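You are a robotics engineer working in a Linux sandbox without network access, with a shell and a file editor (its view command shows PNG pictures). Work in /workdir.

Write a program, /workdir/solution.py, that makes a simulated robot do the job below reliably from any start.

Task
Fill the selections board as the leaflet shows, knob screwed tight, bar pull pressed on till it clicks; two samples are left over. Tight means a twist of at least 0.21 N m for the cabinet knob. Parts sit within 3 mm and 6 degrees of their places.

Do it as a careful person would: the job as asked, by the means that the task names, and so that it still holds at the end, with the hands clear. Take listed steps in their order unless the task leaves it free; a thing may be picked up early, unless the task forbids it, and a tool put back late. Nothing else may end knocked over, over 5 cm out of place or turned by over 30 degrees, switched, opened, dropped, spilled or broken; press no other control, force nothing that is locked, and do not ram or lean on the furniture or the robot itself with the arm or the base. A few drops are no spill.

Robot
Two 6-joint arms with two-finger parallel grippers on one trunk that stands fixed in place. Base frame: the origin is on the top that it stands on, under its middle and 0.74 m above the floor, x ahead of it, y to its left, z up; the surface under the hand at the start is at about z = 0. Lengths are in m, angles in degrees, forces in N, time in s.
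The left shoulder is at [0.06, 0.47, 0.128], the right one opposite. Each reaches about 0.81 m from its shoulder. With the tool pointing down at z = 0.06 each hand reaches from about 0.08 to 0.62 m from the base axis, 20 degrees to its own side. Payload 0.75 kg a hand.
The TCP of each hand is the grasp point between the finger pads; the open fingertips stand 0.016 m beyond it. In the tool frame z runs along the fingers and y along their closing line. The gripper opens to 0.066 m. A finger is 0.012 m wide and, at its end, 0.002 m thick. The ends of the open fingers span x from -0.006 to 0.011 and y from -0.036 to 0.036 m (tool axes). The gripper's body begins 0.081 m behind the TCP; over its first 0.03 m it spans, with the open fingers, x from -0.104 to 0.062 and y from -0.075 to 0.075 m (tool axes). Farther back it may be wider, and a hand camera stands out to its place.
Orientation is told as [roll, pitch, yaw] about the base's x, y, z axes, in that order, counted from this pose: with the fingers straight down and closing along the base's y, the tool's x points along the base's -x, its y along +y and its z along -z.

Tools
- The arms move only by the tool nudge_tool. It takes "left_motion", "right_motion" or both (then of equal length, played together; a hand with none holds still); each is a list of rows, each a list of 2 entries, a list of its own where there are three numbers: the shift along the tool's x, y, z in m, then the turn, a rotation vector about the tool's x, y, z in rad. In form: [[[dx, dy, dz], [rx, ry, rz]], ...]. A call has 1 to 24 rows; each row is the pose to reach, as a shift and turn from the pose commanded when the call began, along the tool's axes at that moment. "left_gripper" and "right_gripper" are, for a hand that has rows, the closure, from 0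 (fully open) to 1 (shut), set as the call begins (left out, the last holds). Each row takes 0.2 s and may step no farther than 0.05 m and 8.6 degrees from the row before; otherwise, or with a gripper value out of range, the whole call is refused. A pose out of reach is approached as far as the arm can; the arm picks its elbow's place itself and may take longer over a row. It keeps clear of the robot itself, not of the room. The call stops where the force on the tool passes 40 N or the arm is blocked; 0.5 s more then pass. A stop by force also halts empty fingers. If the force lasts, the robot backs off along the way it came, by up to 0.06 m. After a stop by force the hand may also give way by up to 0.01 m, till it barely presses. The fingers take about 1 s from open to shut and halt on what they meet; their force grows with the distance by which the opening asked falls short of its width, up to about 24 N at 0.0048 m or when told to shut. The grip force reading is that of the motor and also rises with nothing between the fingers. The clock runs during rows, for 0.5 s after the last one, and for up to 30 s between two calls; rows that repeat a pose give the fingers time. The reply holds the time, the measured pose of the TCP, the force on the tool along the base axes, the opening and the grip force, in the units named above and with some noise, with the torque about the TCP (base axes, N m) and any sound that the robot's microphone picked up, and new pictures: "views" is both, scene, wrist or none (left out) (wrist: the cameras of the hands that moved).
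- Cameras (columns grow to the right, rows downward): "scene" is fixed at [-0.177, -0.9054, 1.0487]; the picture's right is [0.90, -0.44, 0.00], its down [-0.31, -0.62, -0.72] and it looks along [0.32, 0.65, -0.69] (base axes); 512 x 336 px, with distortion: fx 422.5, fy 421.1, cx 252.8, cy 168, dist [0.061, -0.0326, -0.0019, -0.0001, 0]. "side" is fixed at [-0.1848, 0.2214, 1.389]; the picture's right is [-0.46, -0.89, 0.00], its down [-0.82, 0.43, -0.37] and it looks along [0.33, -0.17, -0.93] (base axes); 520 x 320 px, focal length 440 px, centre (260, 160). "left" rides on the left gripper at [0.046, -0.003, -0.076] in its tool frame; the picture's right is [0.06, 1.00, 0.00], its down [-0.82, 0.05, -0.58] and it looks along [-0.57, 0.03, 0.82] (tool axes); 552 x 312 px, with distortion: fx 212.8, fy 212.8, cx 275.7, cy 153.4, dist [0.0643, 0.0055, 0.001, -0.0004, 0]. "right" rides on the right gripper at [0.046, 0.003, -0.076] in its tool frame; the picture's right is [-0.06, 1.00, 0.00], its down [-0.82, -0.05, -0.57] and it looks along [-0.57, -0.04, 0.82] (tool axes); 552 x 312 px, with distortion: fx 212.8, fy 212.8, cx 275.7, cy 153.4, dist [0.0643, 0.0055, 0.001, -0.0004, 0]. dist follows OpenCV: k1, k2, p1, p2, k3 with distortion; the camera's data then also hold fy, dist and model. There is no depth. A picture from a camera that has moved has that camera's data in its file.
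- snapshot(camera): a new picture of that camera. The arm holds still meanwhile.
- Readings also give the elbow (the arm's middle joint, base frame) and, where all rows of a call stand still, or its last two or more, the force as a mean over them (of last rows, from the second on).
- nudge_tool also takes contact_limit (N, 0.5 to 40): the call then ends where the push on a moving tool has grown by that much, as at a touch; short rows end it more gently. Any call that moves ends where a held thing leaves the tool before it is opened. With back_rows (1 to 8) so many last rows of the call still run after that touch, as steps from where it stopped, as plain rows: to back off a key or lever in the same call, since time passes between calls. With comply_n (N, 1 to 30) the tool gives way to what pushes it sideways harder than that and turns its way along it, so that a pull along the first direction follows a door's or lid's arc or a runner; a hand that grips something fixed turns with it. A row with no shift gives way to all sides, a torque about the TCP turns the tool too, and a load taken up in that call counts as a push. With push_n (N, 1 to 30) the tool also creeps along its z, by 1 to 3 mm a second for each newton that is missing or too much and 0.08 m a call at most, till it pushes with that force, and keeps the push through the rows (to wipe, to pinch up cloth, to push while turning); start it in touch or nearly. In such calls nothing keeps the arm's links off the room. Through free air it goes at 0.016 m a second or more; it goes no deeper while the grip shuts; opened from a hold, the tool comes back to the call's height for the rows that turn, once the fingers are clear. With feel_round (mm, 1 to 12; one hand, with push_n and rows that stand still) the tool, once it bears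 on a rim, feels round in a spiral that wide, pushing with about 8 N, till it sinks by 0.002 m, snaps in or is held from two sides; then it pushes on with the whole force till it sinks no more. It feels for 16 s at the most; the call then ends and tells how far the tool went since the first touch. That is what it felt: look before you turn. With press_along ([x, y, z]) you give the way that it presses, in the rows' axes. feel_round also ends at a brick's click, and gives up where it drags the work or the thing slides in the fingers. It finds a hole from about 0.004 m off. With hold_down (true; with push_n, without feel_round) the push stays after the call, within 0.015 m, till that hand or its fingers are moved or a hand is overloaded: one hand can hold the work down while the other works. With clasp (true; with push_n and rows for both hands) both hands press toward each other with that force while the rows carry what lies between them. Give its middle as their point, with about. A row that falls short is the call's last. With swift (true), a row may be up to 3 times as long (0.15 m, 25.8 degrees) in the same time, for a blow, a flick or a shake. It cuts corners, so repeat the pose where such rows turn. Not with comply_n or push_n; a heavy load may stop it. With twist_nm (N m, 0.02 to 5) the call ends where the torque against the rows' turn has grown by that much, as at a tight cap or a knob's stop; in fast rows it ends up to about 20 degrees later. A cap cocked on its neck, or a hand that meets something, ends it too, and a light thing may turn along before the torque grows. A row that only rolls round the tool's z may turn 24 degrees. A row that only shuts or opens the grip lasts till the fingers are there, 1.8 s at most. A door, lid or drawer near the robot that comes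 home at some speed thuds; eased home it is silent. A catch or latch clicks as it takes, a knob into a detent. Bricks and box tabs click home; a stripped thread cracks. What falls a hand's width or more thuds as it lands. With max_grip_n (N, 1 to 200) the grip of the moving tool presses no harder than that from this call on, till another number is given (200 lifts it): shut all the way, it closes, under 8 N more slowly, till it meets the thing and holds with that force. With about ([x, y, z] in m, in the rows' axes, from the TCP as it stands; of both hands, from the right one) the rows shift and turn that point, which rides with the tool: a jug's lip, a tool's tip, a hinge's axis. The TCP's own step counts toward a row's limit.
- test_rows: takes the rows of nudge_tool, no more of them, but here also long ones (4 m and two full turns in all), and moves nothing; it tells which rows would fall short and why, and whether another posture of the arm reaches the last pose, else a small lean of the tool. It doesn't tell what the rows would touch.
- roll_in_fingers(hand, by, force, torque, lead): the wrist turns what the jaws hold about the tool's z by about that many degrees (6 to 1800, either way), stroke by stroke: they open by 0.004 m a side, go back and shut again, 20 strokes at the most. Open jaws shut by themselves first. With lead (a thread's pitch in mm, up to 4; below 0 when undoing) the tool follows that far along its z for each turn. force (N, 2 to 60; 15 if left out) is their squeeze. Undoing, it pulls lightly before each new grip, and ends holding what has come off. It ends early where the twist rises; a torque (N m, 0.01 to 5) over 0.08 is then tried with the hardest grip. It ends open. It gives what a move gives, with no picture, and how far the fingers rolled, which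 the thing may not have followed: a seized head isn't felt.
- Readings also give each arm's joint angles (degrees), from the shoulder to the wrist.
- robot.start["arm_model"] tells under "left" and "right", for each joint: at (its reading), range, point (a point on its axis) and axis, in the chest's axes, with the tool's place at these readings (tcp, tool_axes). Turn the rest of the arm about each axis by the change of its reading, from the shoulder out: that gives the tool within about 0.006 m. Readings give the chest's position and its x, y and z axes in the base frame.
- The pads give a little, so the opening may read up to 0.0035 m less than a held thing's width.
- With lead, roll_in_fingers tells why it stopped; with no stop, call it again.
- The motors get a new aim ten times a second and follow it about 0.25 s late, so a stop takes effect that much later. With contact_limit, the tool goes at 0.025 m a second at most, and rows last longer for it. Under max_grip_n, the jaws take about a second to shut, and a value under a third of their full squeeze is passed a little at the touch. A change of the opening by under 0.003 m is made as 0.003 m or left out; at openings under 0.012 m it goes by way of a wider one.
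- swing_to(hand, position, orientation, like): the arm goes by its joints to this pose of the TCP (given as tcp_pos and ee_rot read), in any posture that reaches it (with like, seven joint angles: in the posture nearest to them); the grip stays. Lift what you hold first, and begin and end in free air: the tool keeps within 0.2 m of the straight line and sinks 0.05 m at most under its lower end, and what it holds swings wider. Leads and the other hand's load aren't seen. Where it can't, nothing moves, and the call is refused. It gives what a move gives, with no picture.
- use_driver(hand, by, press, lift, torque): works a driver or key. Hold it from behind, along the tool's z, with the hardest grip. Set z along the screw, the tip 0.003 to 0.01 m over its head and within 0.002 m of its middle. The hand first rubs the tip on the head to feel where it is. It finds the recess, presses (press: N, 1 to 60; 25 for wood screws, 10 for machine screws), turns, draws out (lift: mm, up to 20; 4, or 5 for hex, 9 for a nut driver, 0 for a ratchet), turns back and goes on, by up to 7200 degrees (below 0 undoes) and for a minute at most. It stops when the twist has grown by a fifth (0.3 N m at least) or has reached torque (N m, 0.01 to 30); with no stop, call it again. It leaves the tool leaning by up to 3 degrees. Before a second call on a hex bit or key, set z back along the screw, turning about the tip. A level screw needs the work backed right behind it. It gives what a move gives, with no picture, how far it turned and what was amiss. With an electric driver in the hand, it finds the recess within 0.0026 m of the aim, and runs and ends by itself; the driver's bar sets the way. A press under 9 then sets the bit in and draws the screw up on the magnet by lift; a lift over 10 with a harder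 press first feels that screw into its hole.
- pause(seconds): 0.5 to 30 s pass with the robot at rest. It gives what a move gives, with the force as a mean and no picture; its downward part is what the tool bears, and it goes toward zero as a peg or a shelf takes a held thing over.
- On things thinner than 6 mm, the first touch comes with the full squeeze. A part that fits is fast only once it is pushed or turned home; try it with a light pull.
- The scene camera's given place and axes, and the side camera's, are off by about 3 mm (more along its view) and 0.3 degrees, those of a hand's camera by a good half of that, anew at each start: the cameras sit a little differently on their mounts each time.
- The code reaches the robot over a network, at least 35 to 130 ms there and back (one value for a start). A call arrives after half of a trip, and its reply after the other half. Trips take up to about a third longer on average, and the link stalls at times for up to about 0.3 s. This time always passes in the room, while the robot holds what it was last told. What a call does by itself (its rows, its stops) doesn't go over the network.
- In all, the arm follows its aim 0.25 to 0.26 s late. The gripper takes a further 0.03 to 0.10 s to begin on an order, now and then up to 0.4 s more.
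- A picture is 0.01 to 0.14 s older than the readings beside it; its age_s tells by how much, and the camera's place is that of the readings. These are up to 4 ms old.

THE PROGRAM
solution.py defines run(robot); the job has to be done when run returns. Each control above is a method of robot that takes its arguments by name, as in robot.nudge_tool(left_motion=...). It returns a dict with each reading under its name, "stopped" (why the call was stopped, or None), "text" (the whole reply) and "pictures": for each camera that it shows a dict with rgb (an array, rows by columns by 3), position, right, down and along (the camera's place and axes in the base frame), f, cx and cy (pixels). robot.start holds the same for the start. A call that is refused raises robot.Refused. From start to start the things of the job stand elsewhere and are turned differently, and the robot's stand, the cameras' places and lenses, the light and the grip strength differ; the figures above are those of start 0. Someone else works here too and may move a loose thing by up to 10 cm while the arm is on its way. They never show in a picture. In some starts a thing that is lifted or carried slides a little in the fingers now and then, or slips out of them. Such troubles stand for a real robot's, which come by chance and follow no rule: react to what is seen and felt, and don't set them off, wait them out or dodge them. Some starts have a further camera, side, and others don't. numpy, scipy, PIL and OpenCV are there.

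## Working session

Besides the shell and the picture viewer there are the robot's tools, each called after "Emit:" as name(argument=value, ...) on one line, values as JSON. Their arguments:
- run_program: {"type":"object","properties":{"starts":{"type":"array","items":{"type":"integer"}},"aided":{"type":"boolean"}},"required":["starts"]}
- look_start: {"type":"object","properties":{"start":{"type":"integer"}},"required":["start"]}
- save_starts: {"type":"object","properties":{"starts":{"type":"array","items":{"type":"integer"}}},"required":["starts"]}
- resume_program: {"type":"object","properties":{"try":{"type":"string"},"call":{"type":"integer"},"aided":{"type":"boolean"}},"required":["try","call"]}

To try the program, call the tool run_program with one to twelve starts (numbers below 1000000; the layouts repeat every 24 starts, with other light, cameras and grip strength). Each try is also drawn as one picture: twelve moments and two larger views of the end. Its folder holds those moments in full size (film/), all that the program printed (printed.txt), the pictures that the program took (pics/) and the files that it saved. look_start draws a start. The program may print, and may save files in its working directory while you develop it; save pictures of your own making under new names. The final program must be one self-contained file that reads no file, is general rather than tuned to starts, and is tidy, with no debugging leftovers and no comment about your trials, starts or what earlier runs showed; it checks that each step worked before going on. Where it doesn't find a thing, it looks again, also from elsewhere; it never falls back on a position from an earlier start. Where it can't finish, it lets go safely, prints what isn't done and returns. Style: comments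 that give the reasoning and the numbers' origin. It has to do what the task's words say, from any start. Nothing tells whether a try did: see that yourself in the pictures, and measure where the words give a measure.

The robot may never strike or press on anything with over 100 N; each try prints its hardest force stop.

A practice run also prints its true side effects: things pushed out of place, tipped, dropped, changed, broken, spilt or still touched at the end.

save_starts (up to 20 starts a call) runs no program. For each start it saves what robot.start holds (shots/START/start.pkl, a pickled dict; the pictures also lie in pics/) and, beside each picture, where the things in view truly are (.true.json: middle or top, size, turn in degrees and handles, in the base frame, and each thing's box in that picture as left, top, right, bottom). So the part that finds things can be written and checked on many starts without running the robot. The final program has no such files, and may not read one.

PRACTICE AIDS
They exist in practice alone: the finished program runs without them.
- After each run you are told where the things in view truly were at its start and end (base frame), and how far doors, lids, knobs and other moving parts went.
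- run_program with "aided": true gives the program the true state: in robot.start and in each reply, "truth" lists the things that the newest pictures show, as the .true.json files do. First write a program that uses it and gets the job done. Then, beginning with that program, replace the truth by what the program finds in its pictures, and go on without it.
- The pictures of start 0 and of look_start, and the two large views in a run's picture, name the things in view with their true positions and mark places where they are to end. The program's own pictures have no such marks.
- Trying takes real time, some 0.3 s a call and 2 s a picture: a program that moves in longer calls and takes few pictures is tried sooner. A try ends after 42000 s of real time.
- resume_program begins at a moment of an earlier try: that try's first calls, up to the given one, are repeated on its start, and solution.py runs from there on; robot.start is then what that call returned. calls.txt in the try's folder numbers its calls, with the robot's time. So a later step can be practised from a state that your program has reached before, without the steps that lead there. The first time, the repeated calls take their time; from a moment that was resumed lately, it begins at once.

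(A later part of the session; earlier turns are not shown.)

```bash
cd /workdir && cat src/40_parts.py src/45_search.py src/48_scene.py
```

```text
# --------------------------------------------------------------------------------------
# The parts: their colours and shapes, and fitting them to pictures
# --------------------------------------------------------------------------------------
# Mean and spread of log brightness, warmth and greenness, each against the table's own.
# Taken that way they hold for every camera and light. Shade makes the first spread wide.
COLOURS = {
    "table": ((-0.15, 0.01, 0.0), (0.3, 0.04, 0.012)),
    "board": ((-0.4, -0.25, -0.05), (0.3, 0.04, 0.015)),
    "other": ((-0.5, 0.0, 0.0), (1.0, 0.5, 0.15)),
    "oak": ((-0.33, 0.41, 0.03), (0.22, 0.08, 0.02)),
    "walnut": ((-0.95, 0.31, -0.05), (0.22, 0.08, 0.02)),
    "marble": ((0.0, -0.14, -0.04), (0.22, 0.04, 0.012)),
    "granite": ((-1.35, -0.1, -0.06), (0.35, 0.09, 0.025)),
    "ash": ((-0.5, -0.12, -0.04), (0.18, 0.04, 0.012)),
    "teal": ((-0.58, -0.72, 0.21), (0.25, 0.15, 0.05)),
    "orange": ((-0.47, 0.68, -0.08), (0.25, 0.13, 0.025)),
    "green": ((-0.5, -0.08, 0.18), (0.25, 0.05, 0.025)),
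    "blue": ((-0.85, -0.72, -0.1), (0.3, 0.1, 0.025)),
    "yellow": ((-0.35, 0.74, 0.25), (0.22, 0.09, 0.025)),
    "pink": ((-0.33, 0.17, -0.19), (0.22, 0.07, 0.025)),
    "brass": ((-0.6, 0.7, 0.16), (0.4, 0.12, 0.025)),
}


def table_colour(views):
    """The logs of the table's colour, from the pictures' steep looks at the board's surroundings."""
    grid = np.mgrid[-0.16:0.16:0.01, -0.35:0.35:0.01, 0:1].reshape(3, -1).T
    grid = grid[(abs(grid[:, :2]) > np.array(BOARD_SIZE) / 2 + 15 * MM).any(axis=1)]
    values = []
    for view in views:
        uv = view.project(grid)
        steep = view.clear(uv) & (unit(view.pose[:3, 3] - grid)[:, 2] > 0.6)
        values.append(sample(view.logs(), uv[None])[0][steep])
    return np.median(np.concatenate(values), axis=0)


def read_colours(view, table):
    """Give a view the chance of each colour at each pixel, and channels for finding edges."""
    logs = cv2.GaussianBlur(view.logs(), (0, 0), 0.7) - np.float32(table)
    fits = {}
    for name, (mean, spread) in COLOURS.items():
        distance = (((logs - np.float32(mean)) / np.float32(spread)) ** 2).sum(axis=-1)
        fits[name] = (1 + distance / 5) ** -4 / np.float32(np.prod(spread))
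    total = sum(fits.values())
    # Glare pales the glossy parts, brass can look like oak, and yellow in shade like brass.
    passes_for = {"teal": {"other": 0.7}, "orange": {"other": 0.5}, "yellow": {"brass": 0.5},
                  "brass": {"oak": 0.7, "other": 0.4}}
    view.chances = {name: (fit + sum(share * fits[kin] for kin, share in passes_for.get(name, {}).items()))
                    / total for name, fit in fits.items()}
    r, g, b = np.moveaxis(view.rgb.astype(np.float32) / np.float32(np.exp(table[0])), -1, 0)
    view.opponents = np.dstack([(r + g + b) / 3, 1.5 * (r - b), 2 * g - r - b])


class Body:
    """A union of convex pieces, each given by rings of corners, anticlockwise, from below."""

    def __init__(self, *pieces, spacing=2.5 * MM):
        self.pieces = [grid.reshape(-1, 3) for grid in pieces]
        self.corners = np.concatenate(self.pieces)
        self.low, self.high = self.corners.min(axis=0), self.corners.max(axis=0)
        self.middle = (self.low + self.high) / 2
        self.radius = np.linalg.norm(self.corners - self.middle, axis=1).max()
        rows, self.planes = [], []
        for grid, corners in zip(pieces, self.pieces):
            ahead = np.roll(grid, -1, axis=1)
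            walls = unit(np.cross(ahead[1:] - grid[1:], grid[1:] - grid[:-1]))
            cap = np.broadcast_to(UP, walls[:1].shape)
            faces = np.concatenate([-cap, walls, cap])
            level = (grid, ahead, faces[:-1], faces[1:])
            rising = (grid[:-1], grid[1:], np.roll(walls, 1, axis=1), walls)
            for group in (level, rising):
                for a, b, one, other in zip(*(x.reshape(-1, 3) for x in group)):
                    count = max(1, int(np.linalg.norm((b - a) / spacing)))
                    rows += [(a + (k + 0.5) / count * (b - a), unit(b - a), one, other)
                             for k in range(count)]
            normals = np.vstack([-UP, walls.reshape(-1, 3), UP])
            self.planes.append((normals, (corners @ normals.T).max(axis=0)))
        # Points along all edges, each with the edge's direction and the two faces that meet there.
        self.points, self.tangents, self.one, self.other = np.array(rows).transpose(1, 0, 2)

    def distances(self, points):
        """How far each point is from the body, a little less off its corners; below zero inside."""
        return np.min([(points @ normals.T - offsets).max(axis=-1) for normals, offsets in self.planes], axis=0)

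    def pierced(self, points, eye, beyond, margin=-0.2 * MM):
        """Whether the sight lines to points meet a piece before them, or (beyond) anywhere."""
        hit = np.zeros(len(points), bool)
        for normals, offsets in self.planes:
            gap, rate = offsets + margin - normals @ eye, (points - eye) @ normals.T + 1e-12
            enter = np.where(rate < 0, gap / rate, 0).max(axis=1)
            leave = np.where(rate > 0, gap / rate, np.inf if beyond else 1).min(axis=1)
            hit |= enter < leave
        return hit

    def edges(self, eye):
        """The outline (label 1) and the sharp creases (label 0) as seen from eye."""
        sight = eye - self.points
        one, other = (sight * self.one).sum(axis=1) > 0, (sight * self.other).sum(axis=1) > 0
        outline = (one != other) & ~self.pierced(self.points, eye, True)
        crease = (one & other & ((self.one * self.other).sum(axis=1) < 0.9)
                  & ~self.pierced(self.points, eye, False))
        across = unit(np.cross(self.tangents, sight))
        across *= np.sign((across * (self.one + self.other)).sum(axis=1, keepdims=True))
        return Edges(self.points, self.tangents, across, outline.astype(int))[outline | crease]

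    def tops(self, eye, up, gap):
        """Points gap inside the rims of the upturned faces that are seen from eye."""
        face, beside = np.vstack([self.one, self.other]), np.vstack([self.other, self.one])
        points = np.vstack([self.points, self.points])
        cosine = (face * beside).sum(axis=1, keepdims=True)
        keep = ((face @ up > 0.8) & ((unit(eye - points) * face).sum(axis=1) > 0.2)
                & (cosine[:, 0] < 0.9))
        points = (points - gap * unit(beside - cosine * face))[keep]
        return points[~self.pierced(points, eye, False)]


def stack(*rings):
    """A piece of a body from (polygon, height) pairs."""
    return np.array([np.c_[polygon, np.full(len(polygon), z)] for polygon, z in rings])


def prism(polygon, height, foot=0.0):
    return stack((polygon, foot), (polygon, height))


def bevelled(polygon, height, bevel, foot=0.0):
    """A prism with its upper and lower edges bevelled; the polygon's corners must be alike."""
    sides = unit(np.roll(polygon, -1, axis=0) - polygon)
    before = np.roll(sides, 1, axis=0)
    inner = polygon + bevel * unit(sides - before) / np.sqrt((1 + sides[0] @ before[0]) / 2)
    return stack((inner, foot), (polygon, foot + bevel), (polygon, height - bevel), (inner, height))


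def disc(diameter):
    return regular(diameter, 32)


class Part:
    """A loose thing. Its frame is that of its seated attitude, the origin under its middle."""

    def __init__(self, name, colour, body, period, width, rests=(pose(),)):
        self.name, self.colour, self.body = name, colour, body
        self.period = period  # the turn about z after which it looks the same; 0 if round
        self.width = width  # between the fingers
        self.rests = rests  # the ways in which it can lie on a level top
        self.height = body.high[2]
        self.pose = None  # where it was last seen
        self.seated = False

    def twins(self):
        """The turns that leave it the same, for a round part in steps of 15 degrees."""
        return flat_pose(0, 0, 0, np.arange(0, 2 * np.pi - 1e-6, self.period or 15 * DEG))


POST = 32 * MM  # from the pull's middle to each of its posts


def make_parts():
    # The bevels are those with which fits of seated parts come out at their true height.
    slab = Body(bevelled(rectangle(110 * MM, 46 * MM), 19 * MM, 0.4 * MM))
    square = Body(bevelled(rectangle(45 * MM, 45 * MM), 20 * MM, 0.8 * MM))
    hexagon = Body(bevelled(regular(42 * MM, 6), 18 * MM, 0.8 * MM))
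    puck = Body(bevelled(disc(38 * MM), 18 * MM, 1.2 * MM))
    plate = Body(prism(disc(34 * MM), 10 * MM))
    head = [(disc(across * MM), z * MM) for across, z in ((30, 15.5), (32, 17.5), (32, 25.6), (26.3, 29))]
    knob = Body(prism(disc(17.2 * MM), 16 * MM), stack(*head))
    pull = Body(bevelled(rectangle(99.4 * MM, 12.7 * MM), 33 * MM, MM, 20.3 * MM),
                *(prism(rectangle(12.7 * MM, 12.7 * MM) + [x, 0], 22 * MM) for x in (-POST, POST)),
                spacing=np.array([2.5, 0.7, 2.5]) * MM)  # its short ends have to count in a fit, too
    on_its_side = pose([0, 16.5 * MM, 6.5 * MM], turn(0, 90 * DEG))
    parts = ([Part(name, name, slab, 180 * DEG, 46 * MM) for name in ("oak", "walnut", "ash")]
             + [Part(name, name, square, 90 * DEG, 45 * MM) for name in ("marble", "granite")]
             + [Part(name, name, hexagon, 60 * DEG, 42 * MM) for name in ("teal", "orange")]
             + [Part(name, name, puck, 0, 38 * MM) for name in ("green", "blue", "yellow", "pink")]
             + [Part("backplate", "brass", plate, 0, 34 * MM), Part("knob", "brass", knob, 0, 32 * MM),
                Part("pull", "brass", pull, 180 * DEG, 13 * MM, (pose(), on_its_side))])
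    return {part.name: part for part in parts}


def stepped(T, frame, steps):
    """T after steps that are told in, and turn about the origin of, frame."""
    return frame @ moved(pose(), steps) @ inverse(frame) @ T


def seen_edges(part, view, T):
    return part.body.edges(apply(inverse(T), view.pose[None, :3, 3])[0])


def colour_scores(part, views, T, poses):
    """For poses near T: is the part's colour just inside its top and not just outside its outline?

    The sides don't count: they lie in shade or mirror the table."""
    sums, counts, sizes = np.zeros((2, len(poses))), np.zeros((2, len(poses))), np.zeros((2, 1))
    for view in views:
        eye = apply(inverse(T), view.pose[None, :3, 3])[0]
        gap = 2.2 * np.linalg.norm(eye) / view.focal[0]  # 2.2 px clear an edge's blur
        edges = part.body.edges(eye)
        outside = (edges.points + gap * edges.outward)[edges.labels == 1]
        for k, points in enumerate((part.body.tops(eye, T[2, :3], gap), outside)):
            if len(points):
                uv = view.pixels(apply(inverse(view.pose) @ poses, points))
                clear = view.clear(uv)
                sums[k] += (sample(view.chances[part.colour], uv) * clear).sum(axis=1)
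                counts[k] += clear.sum(axis=1)
                sizes[k] += len(points)
    inner, outer = sums / np.maximum(counts, 1)
    return (inner - outer) * np.minimum(counts / (0.25 * sizes + 1), 1).prod(axis=0)


def edge_scores(part, views, T, poses):
    """For poses near T, from 0 to 1: how much do the pictures change across the part's edges?"""
    sums, counts = np.zeros((2, len(poses)))
    for view in views:
        edges = seen_edges(part, view, T)
        _, normal = view.normals(inverse(view.pose) @ T, edges)
        uv = view.pixels(apply(inverse(view.pose) @ poses, edges.points))
        rise = np.linalg.norm(sample(view.opponents, uv + 0.6 * normal)
                              - sample(view.opponents, uv - 0.6 * normal), axis=-1)
        sums += (view.clear(uv) * rise / (rise + 0.08)).sum(axis=1)
        counts += view.clear(uv).sum(axis=1)
    return sums / np.maximum(counts, 25)


def match_colour(part, views, T, frame, spread, rounds=5):
    """The pose within about spread of T whose outline best rings the part's colour."""
    free = np.eye(6)[np.asarray(spread) > 0]
    step = evolve(lambda steps, _: colour_scores(part, views, T, stepped(T, frame, steps @ free)),
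                  free @ spread, rounds, 100 * len(free), 40 * len(free))
    T = stepped(T, frame, step @ free)
    return T, colour_scores(part, views, T, T[None])[0]


def match_edges(part, views, T, frame, spread, start=None, sunk=-1.0, creases=False):
    """The pose within about spread of T that fits the pictures' edges, sought from start.

    With it comes the share of its outline, and of its creases if asked, that lies on an edge.
    The part's edges up to the height sunk are taken to be hidden in a recess."""
    spread = np.maximum(spread, 1e-7)
    step = np.zeros(6) if start is None else difference(inverse(frame) @ start @ inverse(T) @ frame, pose())
    for reach in (3, 2.5, 2, 1.5):
        now, matches = stepped(T, frame, step), []
        for view in views:
            edges = seen_edges(part, view, now)
            uv, normal = view.normals(inverse(view.pose) @ now, edges)
            seen = view.clear(uv) & (edges.points[:, 2] > sunk)
            if seen.any():
                steps, rise = profiles(view.opponents, uv[seen], normal[seen], reach)
                offset, height = nearest_peak(steps, np.linalg.norm(rise, axis=-1), reach)
                matches.append((view, edges[seen], uv[seen] + offset[:, None] * normal[seen],
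                                normal[seen], np.clip(height / 0.1, 0, 1) * (height > 0.035)))
        if not matches:
            return T, 0.0
        trust = np.concatenate([match[4] for match in matches])
        counted = creases | (np.concatenate([match[1].labels for match in matches]) == 1)

        def misses(steps):
            poses = stepped(T, frame, step + steps)
            return np.hstack([((view.pixels(apply(inverse(view.pose) @ poses, edges.points)) - found)
                               * normal).sum(axis=-1) for view, edges, found, normal, _ in matches])

        for _ in range(3):
            miss, jacobian = slopes(misses, 6)
            weight = trust / (1 + (miss / (0.35 * reach)) ** 2)
            step = step - np.linalg.solve(jacobian.T @ (jacobian * weight[:, None]) + np.diag(spread**-2),
                                          jacobian.T @ (weight * miss) + step / spread**2)
        share = ((abs(miss) < 0.9) & (trust > 0) & counted).sum() / max(counted.sum(), 25)
    return stepped(T, frame, step), share


# --------------------------------------------------------------------------------------
# Finding things in a set of pictures
# --------------------------------------------------------------------------------------
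# The leaflet is an A3 sheet that leans back by 27 degrees on a prop. Its frame has the origin
# under the middle of the sheet's lower edge; the body is the whole tent.
LEAFLET_WIDTH, LEAFLET_SLOPE = 0.42, np.array([0.132, 0.0, 0.265])
LEAFLET = Body(stack((rectangle(0.193, LEAFLET_WIDTH) + [0.0965, 0], 0),
                     (rectangle(2 * MM, LEAFLET_WIDTH) + LEAFLET_SLOPE[:2], LEAFLET_SLOPE[2])),
               spacing=10 * MM)

CELL = 3 * MM
PLAN = np.stack(np.meshgrid(np.arange(-0.42, 0.44, CELL), np.arange(-0.68, 0.68, CELL),
                            indexing="ij"), axis=-1)


def locate_leaflet(views):
    """The leaflet's pose, from where white paper meets the table, and how well that shows."""
    slope, across = unit(LEAFLET_SLOPE), np.linspace(-0.2, 0.2, 30)
    rising = np.linspace(0.01, 0.2, 14)
    border = np.vstack([np.c_[0 * across, across, 0 * across]]
                       + [rising[:, None] * slope + [0, side * LEAFLET_WIDTH / 2, 0] for side in (-1, 1)])
    inward = np.repeat([slope, [0, 1, 0], [0, -1, 0]], [30, 14, 14], axis=0)
    guess = flat_pose(0.19, 0, 0, 0)  # only the middle of the search, which spans the whole table
    papers = [view.chances["marble"] + view.chances["ash"] for view in views]

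    def score(steps, number):
        poses = moved(guess, steps @ np.eye(6)[[0, 1, 5]])
        depth = max(3 * MM, 20 * MM * 0.6**number)
        sums, counts = np.zeros((2, len(steps), len(border)))
        for view, paper in zip(views, papers):
            inner, outer = (view.project(apply(poses, border + k * depth * inward)) for k in (1, -1))
            clear = view.clear(inner) & view.clear(outer)
            sums += (sample(paper, inner) - sample(paper, outer)) * clear
            counts += clear
        return (sums / (counts + 0.5)).mean(axis=1)

    step = evolve(score, np.array([0.06, 0.1, 12 * DEG]), 8, 2500, 400)
    return moved(guess, step @ np.eye(6)[[0, 1, 5]]), score(step[None], 8)[0]


def hide(view, body, T):
    """Mask the pixels that a body covers."""
    local = apply(inverse(view.pose) @ T, body.points)
    uv = view.pixels(local[local[:, 2] > 0.2 * np.linalg.norm(local, axis=1)])
    if len(uv):
        cv2.fillConvexPoly(view.hidden, cv2.convexHull(np.round(uv).astype(np.int32)), 1)


def worth(view, points):
    """How well a view shows these places: near and from above is best."""
    sight = view.pose[:3, 3] - points
    distance = np.linalg.norm(sight, axis=-1)
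    return view.clear(view.project(points)) * np.clip(sight[..., 2] / distance, 0, 1) ** 3 / distance


def plan_maps(views, colours, heights):
    """The chance of each colour over the table's plan, at these heights, as all views see it."""
    points = np.dstack([PLAN, np.broadcast_to(heights, PLAN.shape[:2])])
    sums, total = dict.fromkeys(colours, 0.0), 0.3
    for view in views:
        uv, weight = view.project(points), worth(view, points)
        total = total + weight
        for colour in colours:
            sums[colour] = sums[colour] + weight * sample(view.chances[colour], uv)
    return {colour: np.float32(sums[colour] / total) for colour in colours}


def plan_matches(part, rest, chance, count):
    """The places and yaws at which the part's plan best rings a patch of this chance."""
    period = part.period if rest[2, 2] > 0.5 else 2 * np.pi
    half = int(part.body.radius / CELL) + 6
    yaws, responses = np.arange(0, max(period, 1e-3) - 1e-6, 12 * DEG), []
    for yaw in yaws:
        inside = np.zeros((2 * half + 1, 2 * half + 1), np.uint8)
        for corners in part.body.pieces:
            cells = apply(flat_pose(0, 0, 0, yaw) @ rest, corners)[:, 1::-1] / CELL + half
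            cv2.fillConvexPoly(inside, cv2.convexHull(np.round(cells * 16).astype(np.int32)), 1, shift=4)
        ring = cv2.dilate(inside, cv2.getStructuringElement(cv2.MORPH_ELLIPSE, (9, 9))) - inside
        responses.append(cv2.filter2D(chance, -1, np.float32(inside / inside.sum() - ring / ring.sum())))
    response, which, matches = np.max(responses, axis=0), np.argmax(responses, axis=0), []
    while len(matches) < count and response.max() > 0.15:
        cell = np.unravel_index(response.argmax(), response.shape)
        matches.append((PLAN[cell], yaws[which[cell]]))
        response[np.linalg.norm(PLAN - PLAN[cell], axis=-1) < 35 * MM] = 0
    return matches


def hole_shows(part, views, T):
    """From 0 to 1, how clearly the middle of a part's top is darker than its surroundings."""
    rings = [np.c_[regular(across, 12), np.full(12, part.height)] for across in (3 * MM, 17 * MM)]
    contrasts = []
    for view in views:
        uv = view.project(apply(T, np.array(rings)))
        if view.clear(uv).all():
            inner, outer = sample(view.opponents, uv)[..., 0]
            contrasts.append(1 - inner.min() / (np.percentile(outer, 25) + 0.02))
    return np.clip((np.mean(contrasts) - 0.1) / 0.2, 0, 1) if contrasts else 0.5


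def fit_resting(part, views, T, reach, tilt=0.0):
    """The pose within about reach of T of a part at rest, and a score from 0 to 2."""
    frame = pose(apply(T, part.body.middle[None])[0])
    yaw = 0.0 if part.period == 0 and T[2, 2] > 0.5 else 6 * DEG
    T, _ = match_colour(part, views, T, frame, np.array([reach, reach, 1.5 * MM + 0.02 * tilt, tilt, tilt, yaw]))
    frame = pose(apply(T, part.body.middle[None])[0])
    T, share = match_edges(part, views, T, frame, np.array([4 * MM, 4 * MM, 3 * MM, tilt, tilt, yaw]))
    score = share + colour_scores(part, views, T, T[None])[0]
    if part.name in ("backplate", "knob", "yellow"):  # alike from above, but for the plate's hole
        score -= 0.6 * abs(hole_shows(part, views, T) - (part.name == "backplate"))
    return T, score


def best_views(views, at, count=4):
    """The views that show the surroundings of a place best."""
    ring = at + np.c_[regular(50 * MM, 8), np.zeros(8)]
    worths = np.array([worth(view, ring).mean() for view in views])
    return [views[k] for k in np.argsort(-worths)[:count] if worths[k] > 0.25 * worths.max()]


# --------------------------------------------------------------------------------------
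# The scene: where everything is. Poses are told in the frame that the board had at first.
# --------------------------------------------------------------------------------------
BOARD_SLAB = Body(prism(rectangle(*BOARD_SIZE), BOARD_TOP), spacing=8 * MM)
DOOR = Body(prism(DOOR_RIM, DOOR_TOP), spacing=5 * MM)
STUD_AND_PINS = Body(prism(STUD + regular(6 * MM, 4), STUD_TOP),
                     *(prism(PINS + [x, 0] + regular(6 * MM, 4), PIN_TOP) for x in (-POST, POST)))

# The robot's own fixed pieces as its cameras show them: a mast, and a plate and turret per arm.
MAST = Body(prism(regular(0.105, 12), 0.04), prism(regular(0.07, 12), 0.5), spacing=10 * MM)
ARM_FOOT = Body(prism(regular(0.2, 8), 0.02), prism(regular(0.12, 12), 0.17), spacing=10 * MM)

FOUND = 1.0  # the score of fit_resting from which a part counts as seen; a good view gives 1.6


class Scene:
    def __init__(self, base, shoulders):
        self.parts = make_parts()
        self.board = pose()
        self.leaflet = None
        self.robot = [(MAST, base)] + [(ARM_FOOT, base @ pose([x, y, 0])) for x, y, _ in shoulders]
        self.inland = np.zeros(PLAN.shape[:2])  # each cell's distance from anything unknown

    def seat(self, part):
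        """Where a part belongs, in the board's own frame."""
        if part.name in RECESSES:
            return pose([*np.array(RECESSES[part.name][0]) * MM, RECESS_FLOOR])
        return pose({"backplate": [*STUD, STUD_FOOT], "knob": [*STUD, STUD_FOOT + 10 * MM],
                     "pull": [*PINS, DOOR_TOP]}[part.name])

    def seated(self):
        """The bodies that are on the board for good, with their poses in its frame."""
        return [(part.body, self.seat(part)) for part in self.parts.values() if part.seated]

    def board_bodies(self):
        return [(body, self.board @ T) for body, T in
                [(BOARD_SLAB, pose()), (DOOR, pose()), (STUD_AND_PINS, pose())] + self.seated()]

    def obstacles(self, but=None):
        loose = [(part.body, part.pose) for part in self.parts.values()
                 if part.pose is not None and not part.seated and part is not but]
        leaflet = [] if self.leaflet is None else [(LEAFLET, self.leaflet)]
        return self.robot + self.board_bodies() + loose + leaflet

    def plan_heights(self, bodies):
        """The height of the tallest of these bodies over each cell of the plan."""
        heights = np.zeros(PLAN.shape[:2], np.float32)
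        pieces = [apply(T, corners) for body, T in bodies for corners in body.pieces]
        for corners in sorted(pieces, key=lambda corners: corners[:, 2].max()):
            cells = np.round((corners[:, :2] - PLAN[0, 0])[:, ::-1] / CELL).astype(np.int32)
            cv2.fillConvexPoly(heights, cv2.convexHull(cells), float(corners[:, 2].max()))
        return heights

    def read_survey(self, views):
        """Find the leaflet and all loose parts anew in pictures that cover the table."""
        leaflet, score = locate_leaflet(views)
        if score > 0.3:
            self.leaflet = leaflet
        tall = self.robot + ([] if self.leaflet is None else [(LEAFLET, self.leaflet)])
        if self.leaflet is not None:
            for view in views:
                hide(view, LEAFLET, self.leaflet)  # it has pictures of the parts on it
        support = self.plan_heights([entry for entry in self.board_bodies() if entry[0] is not STUD_AND_PINS])
        loose = [part for part in self.parts.values() if not part.seated]
        chances = plan_maps(views, {part.colour for part in loose} | {"table"}, support + 16 * MM)
        free = self.plan_heights(tall) == 0
        taken = [apply(self.board @ T, body.middle[None])[0] for body, T in self.seated()]
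        candidates = []
        for part in loose:
            part.pose = None
            for rest in part.rests:
                for at, yaw in plan_matches(part, rest, chances[part.colour] * free, 4):
                    candidates += self.tries_at(part, views, flat_pose(*at, 0, yaw) @ rest, support)
        # The best matches go first, and two parts never share a place.
        for score, part, T in sorted(candidates, key=lambda entry: -entry[0]):
            middle = apply(T, part.body.middle[None])[0]
            if score > FOUND and part.pose is None and all(
                    np.linalg.norm(middle - other) > 14 * MM for other in taken):
                part.pose = T
                part.score = score  #D
                taken.append(middle)
        self.candidates = candidates  #D
        known = cv2.dilate(self.plan_heights(self.obstacles()), np.ones((13, 13), np.uint8)) > 0
        table = known | (cv2.blur(chances["table"], (5, 5)) > 0.35)
        self.inland = CELL * cv2.distanceTransform(np.uint8(table), cv2.DIST_L2, 5)

    def free_places(self, part):
        """Places on the table with room for a part, well away from its edges, and that room."""
        free = np.uint8(self.plan_heights(self.obstacles(part)) == 0)
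        room = np.minimum(CELL * cv2.distanceTransform(free, cv2.DIST_L2, 5), self.inland - 40 * MM)
        room = room[::8, ::8] - np.linalg.norm(part.body.corners[:, :2], axis=1).max()
        return PLAN[::8, ::8][room > 10 * MM], room[room > 10 * MM]

    def tries_at(self, part, views, T, support):
        """Fits of a part near T: level on the table, and at any height and tilt on the board."""
        middle = apply(T, part.body.middle[None])[0]
        near = np.linalg.norm(PLAN - middle[:2], axis=-1) < 15 * MM
        tries = []
        for height in np.unique(np.round(support[near], 2)):
            start = shifted(T, UP * support[near][abs(support[near] - height) < 6 * MM].max())
            chosen = best_views(views, middle + UP * height)
            found, score = fit_resting(part, chosen, start, 4 * MM, 8 * DEG if support[near].any() else 0)
            tries.append((score, part, found))
        return tries
```

```bash
cd /workdir && cat dev/debug.py tmp/h4.py tmp/h2.py tmp/short.py dev/show.py; ls runs
```

```text
import pickle
np.set_printoptions(precision=2,suppress=True,linewidth=240)
DATA=[];TRUTH={};RB=[None];LOG=open('log.txt','w');B0=[]
def short(n): return {'knob backplate':'backplate','cabinet knob':'knob','bar pull':'pull','selections board':'board','selections leaflet':'leaflet'}.get(n,n.split()[0])
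class Rb:
    def __init__(s,robot): s.r=robot;s.start=robot.start;s.Refused=robot.Refused;s.take(robot.start);s.n=0;s.t=0;s.f=open('moves.txt','w')
    def take(s,r):
        for t in r.get('truth') or []: TRUTH[short(t['name'])]=t
        if 'board' in TRUTH and not B0: B0.append(np.array(TRUTH['board']['centre'])*[1,1,0])
        return r
    def __getattr__(s,n):
        def call(**k):
            r=s.take(getattr(s.r,n)(**k));s.n+=1;s.t=r.get('time_s',s.t)
            side='left' if 'left_motion' in k or k.get('hand')=='left' else 'right'
            extra=[l[:250] for l in r['text'].split('\n') if 'joints allow' not in l and 'every row' not in l and not l.startswith(('left_','right_','chest','time','stops so far','picture')) and l]
            if n=='test_rows':
                if extra: print(s.n,n,extra,file=s.f,flush=True)
            elif n!='snapshot':
                print(s.n,r['time_s'],n[:5],side[0],len(k.get(side+'_motion',[])),{a:(round(b,3) if isinstance(b,float) else b) for a,b in k.items() if 'motion' not in a},r[side+'_tcp_pos'],r[side+'_ft_force'],r[side+'_width'],extra,file=s.f,flush=True)
                if extra: log('!!',n,extra)
            return r
        return call
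def log(*a,fit=None):
    print(RB[0].n,*a,file=LOG,flush=True)
    if fit: DATA[-1].setdefault('fits',[]).append(fit)
def mmd(d):
    d=np.array(d,float);return np.r_[d[:3]*1000,d[3:]/DEG].round(1)
def lean_of(T): return round(np.degrees(np.arccos(np.clip(-T[2,2],-1,1)))*np.sign(-T[2,0]+1e-9))
def truth(name):
    t=TRUTH.get(name)
    return f"T{((np.array(t['centre'])-B0[0])*1000).round()} y{t['yaw']} t{t['tilt']}" if t and B0 else ''
def keep(h,view):
    DATA.append(dict(n=RB[0].n,side=h.side,read=view.read,pose=view.pose,tool=view.tool,focal=view.focal,centre=view.centre,dist=view.dist,joints=view.joints,width=h.width,mount=h.mount(),table=h.table,first_grip=h.first_grip,grip=h.grip,held=h.held and h.held.name,board=JOB[0].scene.board if JOB and JOB[0].scene else None,seated=[k for k,p in JOB[0].scene.parts.items() if p.seated] if JOB and JOB[0].scene else []))
def log_survey(S):
    log('survey',S.leaflet is not None and mmd(difference(S.leaflet,pose()))[[0,1,5]],*[f"{k}:{'MISSING' if p.pose is None else (p.pose[:3,3]*1000).round()}"+(f'{p.score:.1f}' if p.pose is not None else '') for k,p in S.parts.items() if not p.seated])
JOB=[];job_init=Job.__init__
def init(self,robot): JOB.append(self);job_init(self,robot)
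Job.__init__=init
run0=run
def run(robot):
    RB[0]=Rb(robot)
    try: run0(RB[0])
    finally: pickle.dump(DATA,open('data.pkl','wb'));print('calls',RB[0].n,'t',RB[0].t)
import io,zlib,base64
class Pk(pickle.Pickler):
    def persistent_id(s,o):
        if o is RB[0]: return 'robot'
        if isinstance(o,type) and globals().get(o.__name__) is o: return o.__name__
class Un(pickle.Unpickler):
    def persistent_load(s,i): return RB[0] if i=='robot' else globals()[i]
def checkpoint(tag,*things):
    S=JOB[0].scene;S.candidates=None;b=io.BytesIO();Pk(b).dump((JOB[0],things,RB[0].n,TRUTH,B0))
    open(f'ck_{RB[0].n}_{tag}.bin','wb').write(zlib.compress(b.getvalue()))
def restore(robot,blob):
    RB[0]=Rb(robot);job,things,n,tr,b0=Un(io.BytesIO(zlib.decompress(base64.b64decode(blob)))).load()
    RB[0].n=n;TRUTH.update(tr);B0[:]=b0;JOB[:]=[job]
    for k,p in make_parts().items(): job.scene.parts[k].body=p.body
    return job,things
def marked(name):
    f=getattr(Job,name)
    def g(self,x,*a,**k):
        part=x if isinstance(x,Part) else x.hand.held
        if part.name in('backplate','knob','pull') or name=='fit': checkpoint(name+'_'+part.name,x)
        return f(self,x,*a,**k)
    setattr(Job,name,g)
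for _n in('fit','set_in','make_fast'): marked(_n)
def finish():
    pickle.dump(DATA,open('data.pkl','wb'));print('calls',RB[0].n)
exec(open('/workdir/dev/show.py').read().split("if __name__")[0])
def mmd(d): return np.r_[d[:3]*1000,d[3:]/DEG].round(1)
CW=float(__import__('os').environ.get('CW',0.3))
def both(part,views,T,poses): return edge_scores(part,views,T,poses)+CW*colour_scores(part,views,T,poses)
def held(part,v,first,last):
    expected=v.tool@first;pads=v.tool@pose(PAD-4*MM*UP);T=v.tool@last
    spread=np.array([2*MM,0.5*MM,2*MM,0.5*DEG,3*DEG,0.7*DEG])
    T,_=match_edges(part,[v],expected,pads,spread,T)
    free=np.eye(6)[[0,2,4]]
    step=evolve(lambda steps,_:both(part,[v],T,stepped(T,pads,steps@free)),np.array([2.5*MM,3*MM,4*DEG]),5,1500,300)
    g=stepped(T,pads,step@free)
    f,sh=match_edges(part,[v],expected,pads,spread,g)
    return f,sh,[both(part,[v],x,x[None])[0] for x in (T,g,f)],[mmd(difference(inverse(v.tool)@x,first))[[0,2,4]] for x in (T,g,f)]
ims=[]
for run in sys.argv[1].split(','):
    D=load(run);name=None;out=[]
    def flush():
        if out: g=np.array(out);print(run,name,len(g),'mean',g.mean(0),'sd',g.std(0))
        out.clear()
    for n,d in D.items():
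        if d['held']!=name: flush();first=last=d['first_grip']
        name=d['held']
        if name is None or (name not in sys.argv and 'all' not in sys.argv): continue
        v=view(d);part=PARTS[name];f,sh,sc,xs=held(part,v,first,last);last=inverse(v.tool)@f;out.append(xs[2])
        if '-v' in sys.argv: print('  ',n,*xs,round(sh,2),np.array(sc))
        if str(n) in sys.argv: d['fits']=[(name,f)];ims.append(overlay(d,3)[:750,600:1050])
    flush()
if ims: mont(ims,'/workdir/tmp/a.png',4)
exec(open('/workdir/dev/show.py').read().split("if __name__")[0])
def mmd(d): return np.r_[d[:3]*1000,d[3:]/DEG].round(1)
class H: pass
out=[]
def log(*a,**k): out.append((a[1],a[2]))
names=sys.argv[2:]
for run in sys.argv[1].split(','):
    D=load(run);last=None;h=H()
    def flush():
        if out:
            g=np.array([o[0] for o in out]);sh=np.array([o[1] for o in out])
            print(run,last,len(g),'mean',g.mean(0)[[0,1,2,4,5]],'sd',g.std(0)[[0,1,2,4,5]],'share',sh.max(1).mean().round(2),'pick',''.join(map(str,sh.argmax(1))))
            if '-v' in names:
                for a,b in out: print('    ',a[[0,1,2,4,5]],b)
        out.clear()
    for n,d in D.items():
        if d['held']!=last:
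            flush();h.first_grip=h.grip=d['first_grip']
        last=d['held']
        if last is None or (last not in names and 'all' not in names): continue
        h.held=PARTS[last];Job.sight_held(None,h,view(d))
    flush()
ORDER[:]=['backplate','knob','pull']
exec(open('/workdir/dev/load.py').read())
from PIL import Image
PARTS=make_parts()
def load(run):
    D=pickle.load(open(f'/workdir/runs/{run}/data.pkl','rb'))
    files=sorted(f for f in glob.glob(f'/workdir/runs/{run}/pics/*.png') if not f.split('/')[-1].startswith('000'))
    files.sort(key=lambda f:int(f.split('/')[-1].split('_')[0]))
    assert len(files)==len(D),(len(files),len(D))
    for d,f in zip(D,files): d['file']=f
    return {d['n']:d for d in D}
def view(d):
    d['rgb']=np.array(Image.open(d['file']).convert('RGB'));v=view_of(d);v.tool=d['tool']
    if d['table'] is not None: read_colours(v,d['table'])
    return v
def overlay(d,scale=2,board=False):
    v=view(d);im=cv2.resize(np.clip(v.rgb*1.3,0,255).astype(np.uint8),None,fx=scale,fy=scale,interpolation=cv2.INTER_CUBIC)
    for name,T in d.get('fits',[]):
        e=seen_edges(PARTS[name],v,T);uv=v.project(apply(T,e.points))
        for p,l,k in zip((uv+0.5)*scale-0.5,e.labels,v.clear(uv)):
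            if k: cv2.circle(im,tuple(int(x) for x in np.round(p*16)),14,(255,0,0) if l else (0,255,0),-1,cv2.LINE_AA,4)
    return im
if __name__=='__main__':
    D=load(sys.argv[1]);ns=[int(a) for a in sys.argv[2:]]
    ns=[min(D,key=lambda k:abs(k-n)) for n in ns]
    mont([overlay(D[n],2 if len(ns)<=4 else 1) for n in ns],'/workdir/tmp/a.png',2 if len(ns)<=4 else 3,labels=ns)
003_start1
004_start0
005_start0
006_start1
006_start2
007_start0
008_start0
008_start2
009_start13
009_start15
009_start16
009_start18
009_start19
009_start20
009_start22
009_start23
010_start15
011_start15
012_start15
012_start18
013_start22
014_start22
015_start22
016_start22
017_start15
018_start15
019_start18
019_start21
020_start0
020_start2
021_start1
021_start17
021_start2
021_start7
022_start12
022_start2
022_start5
022_start9
023_start12
```

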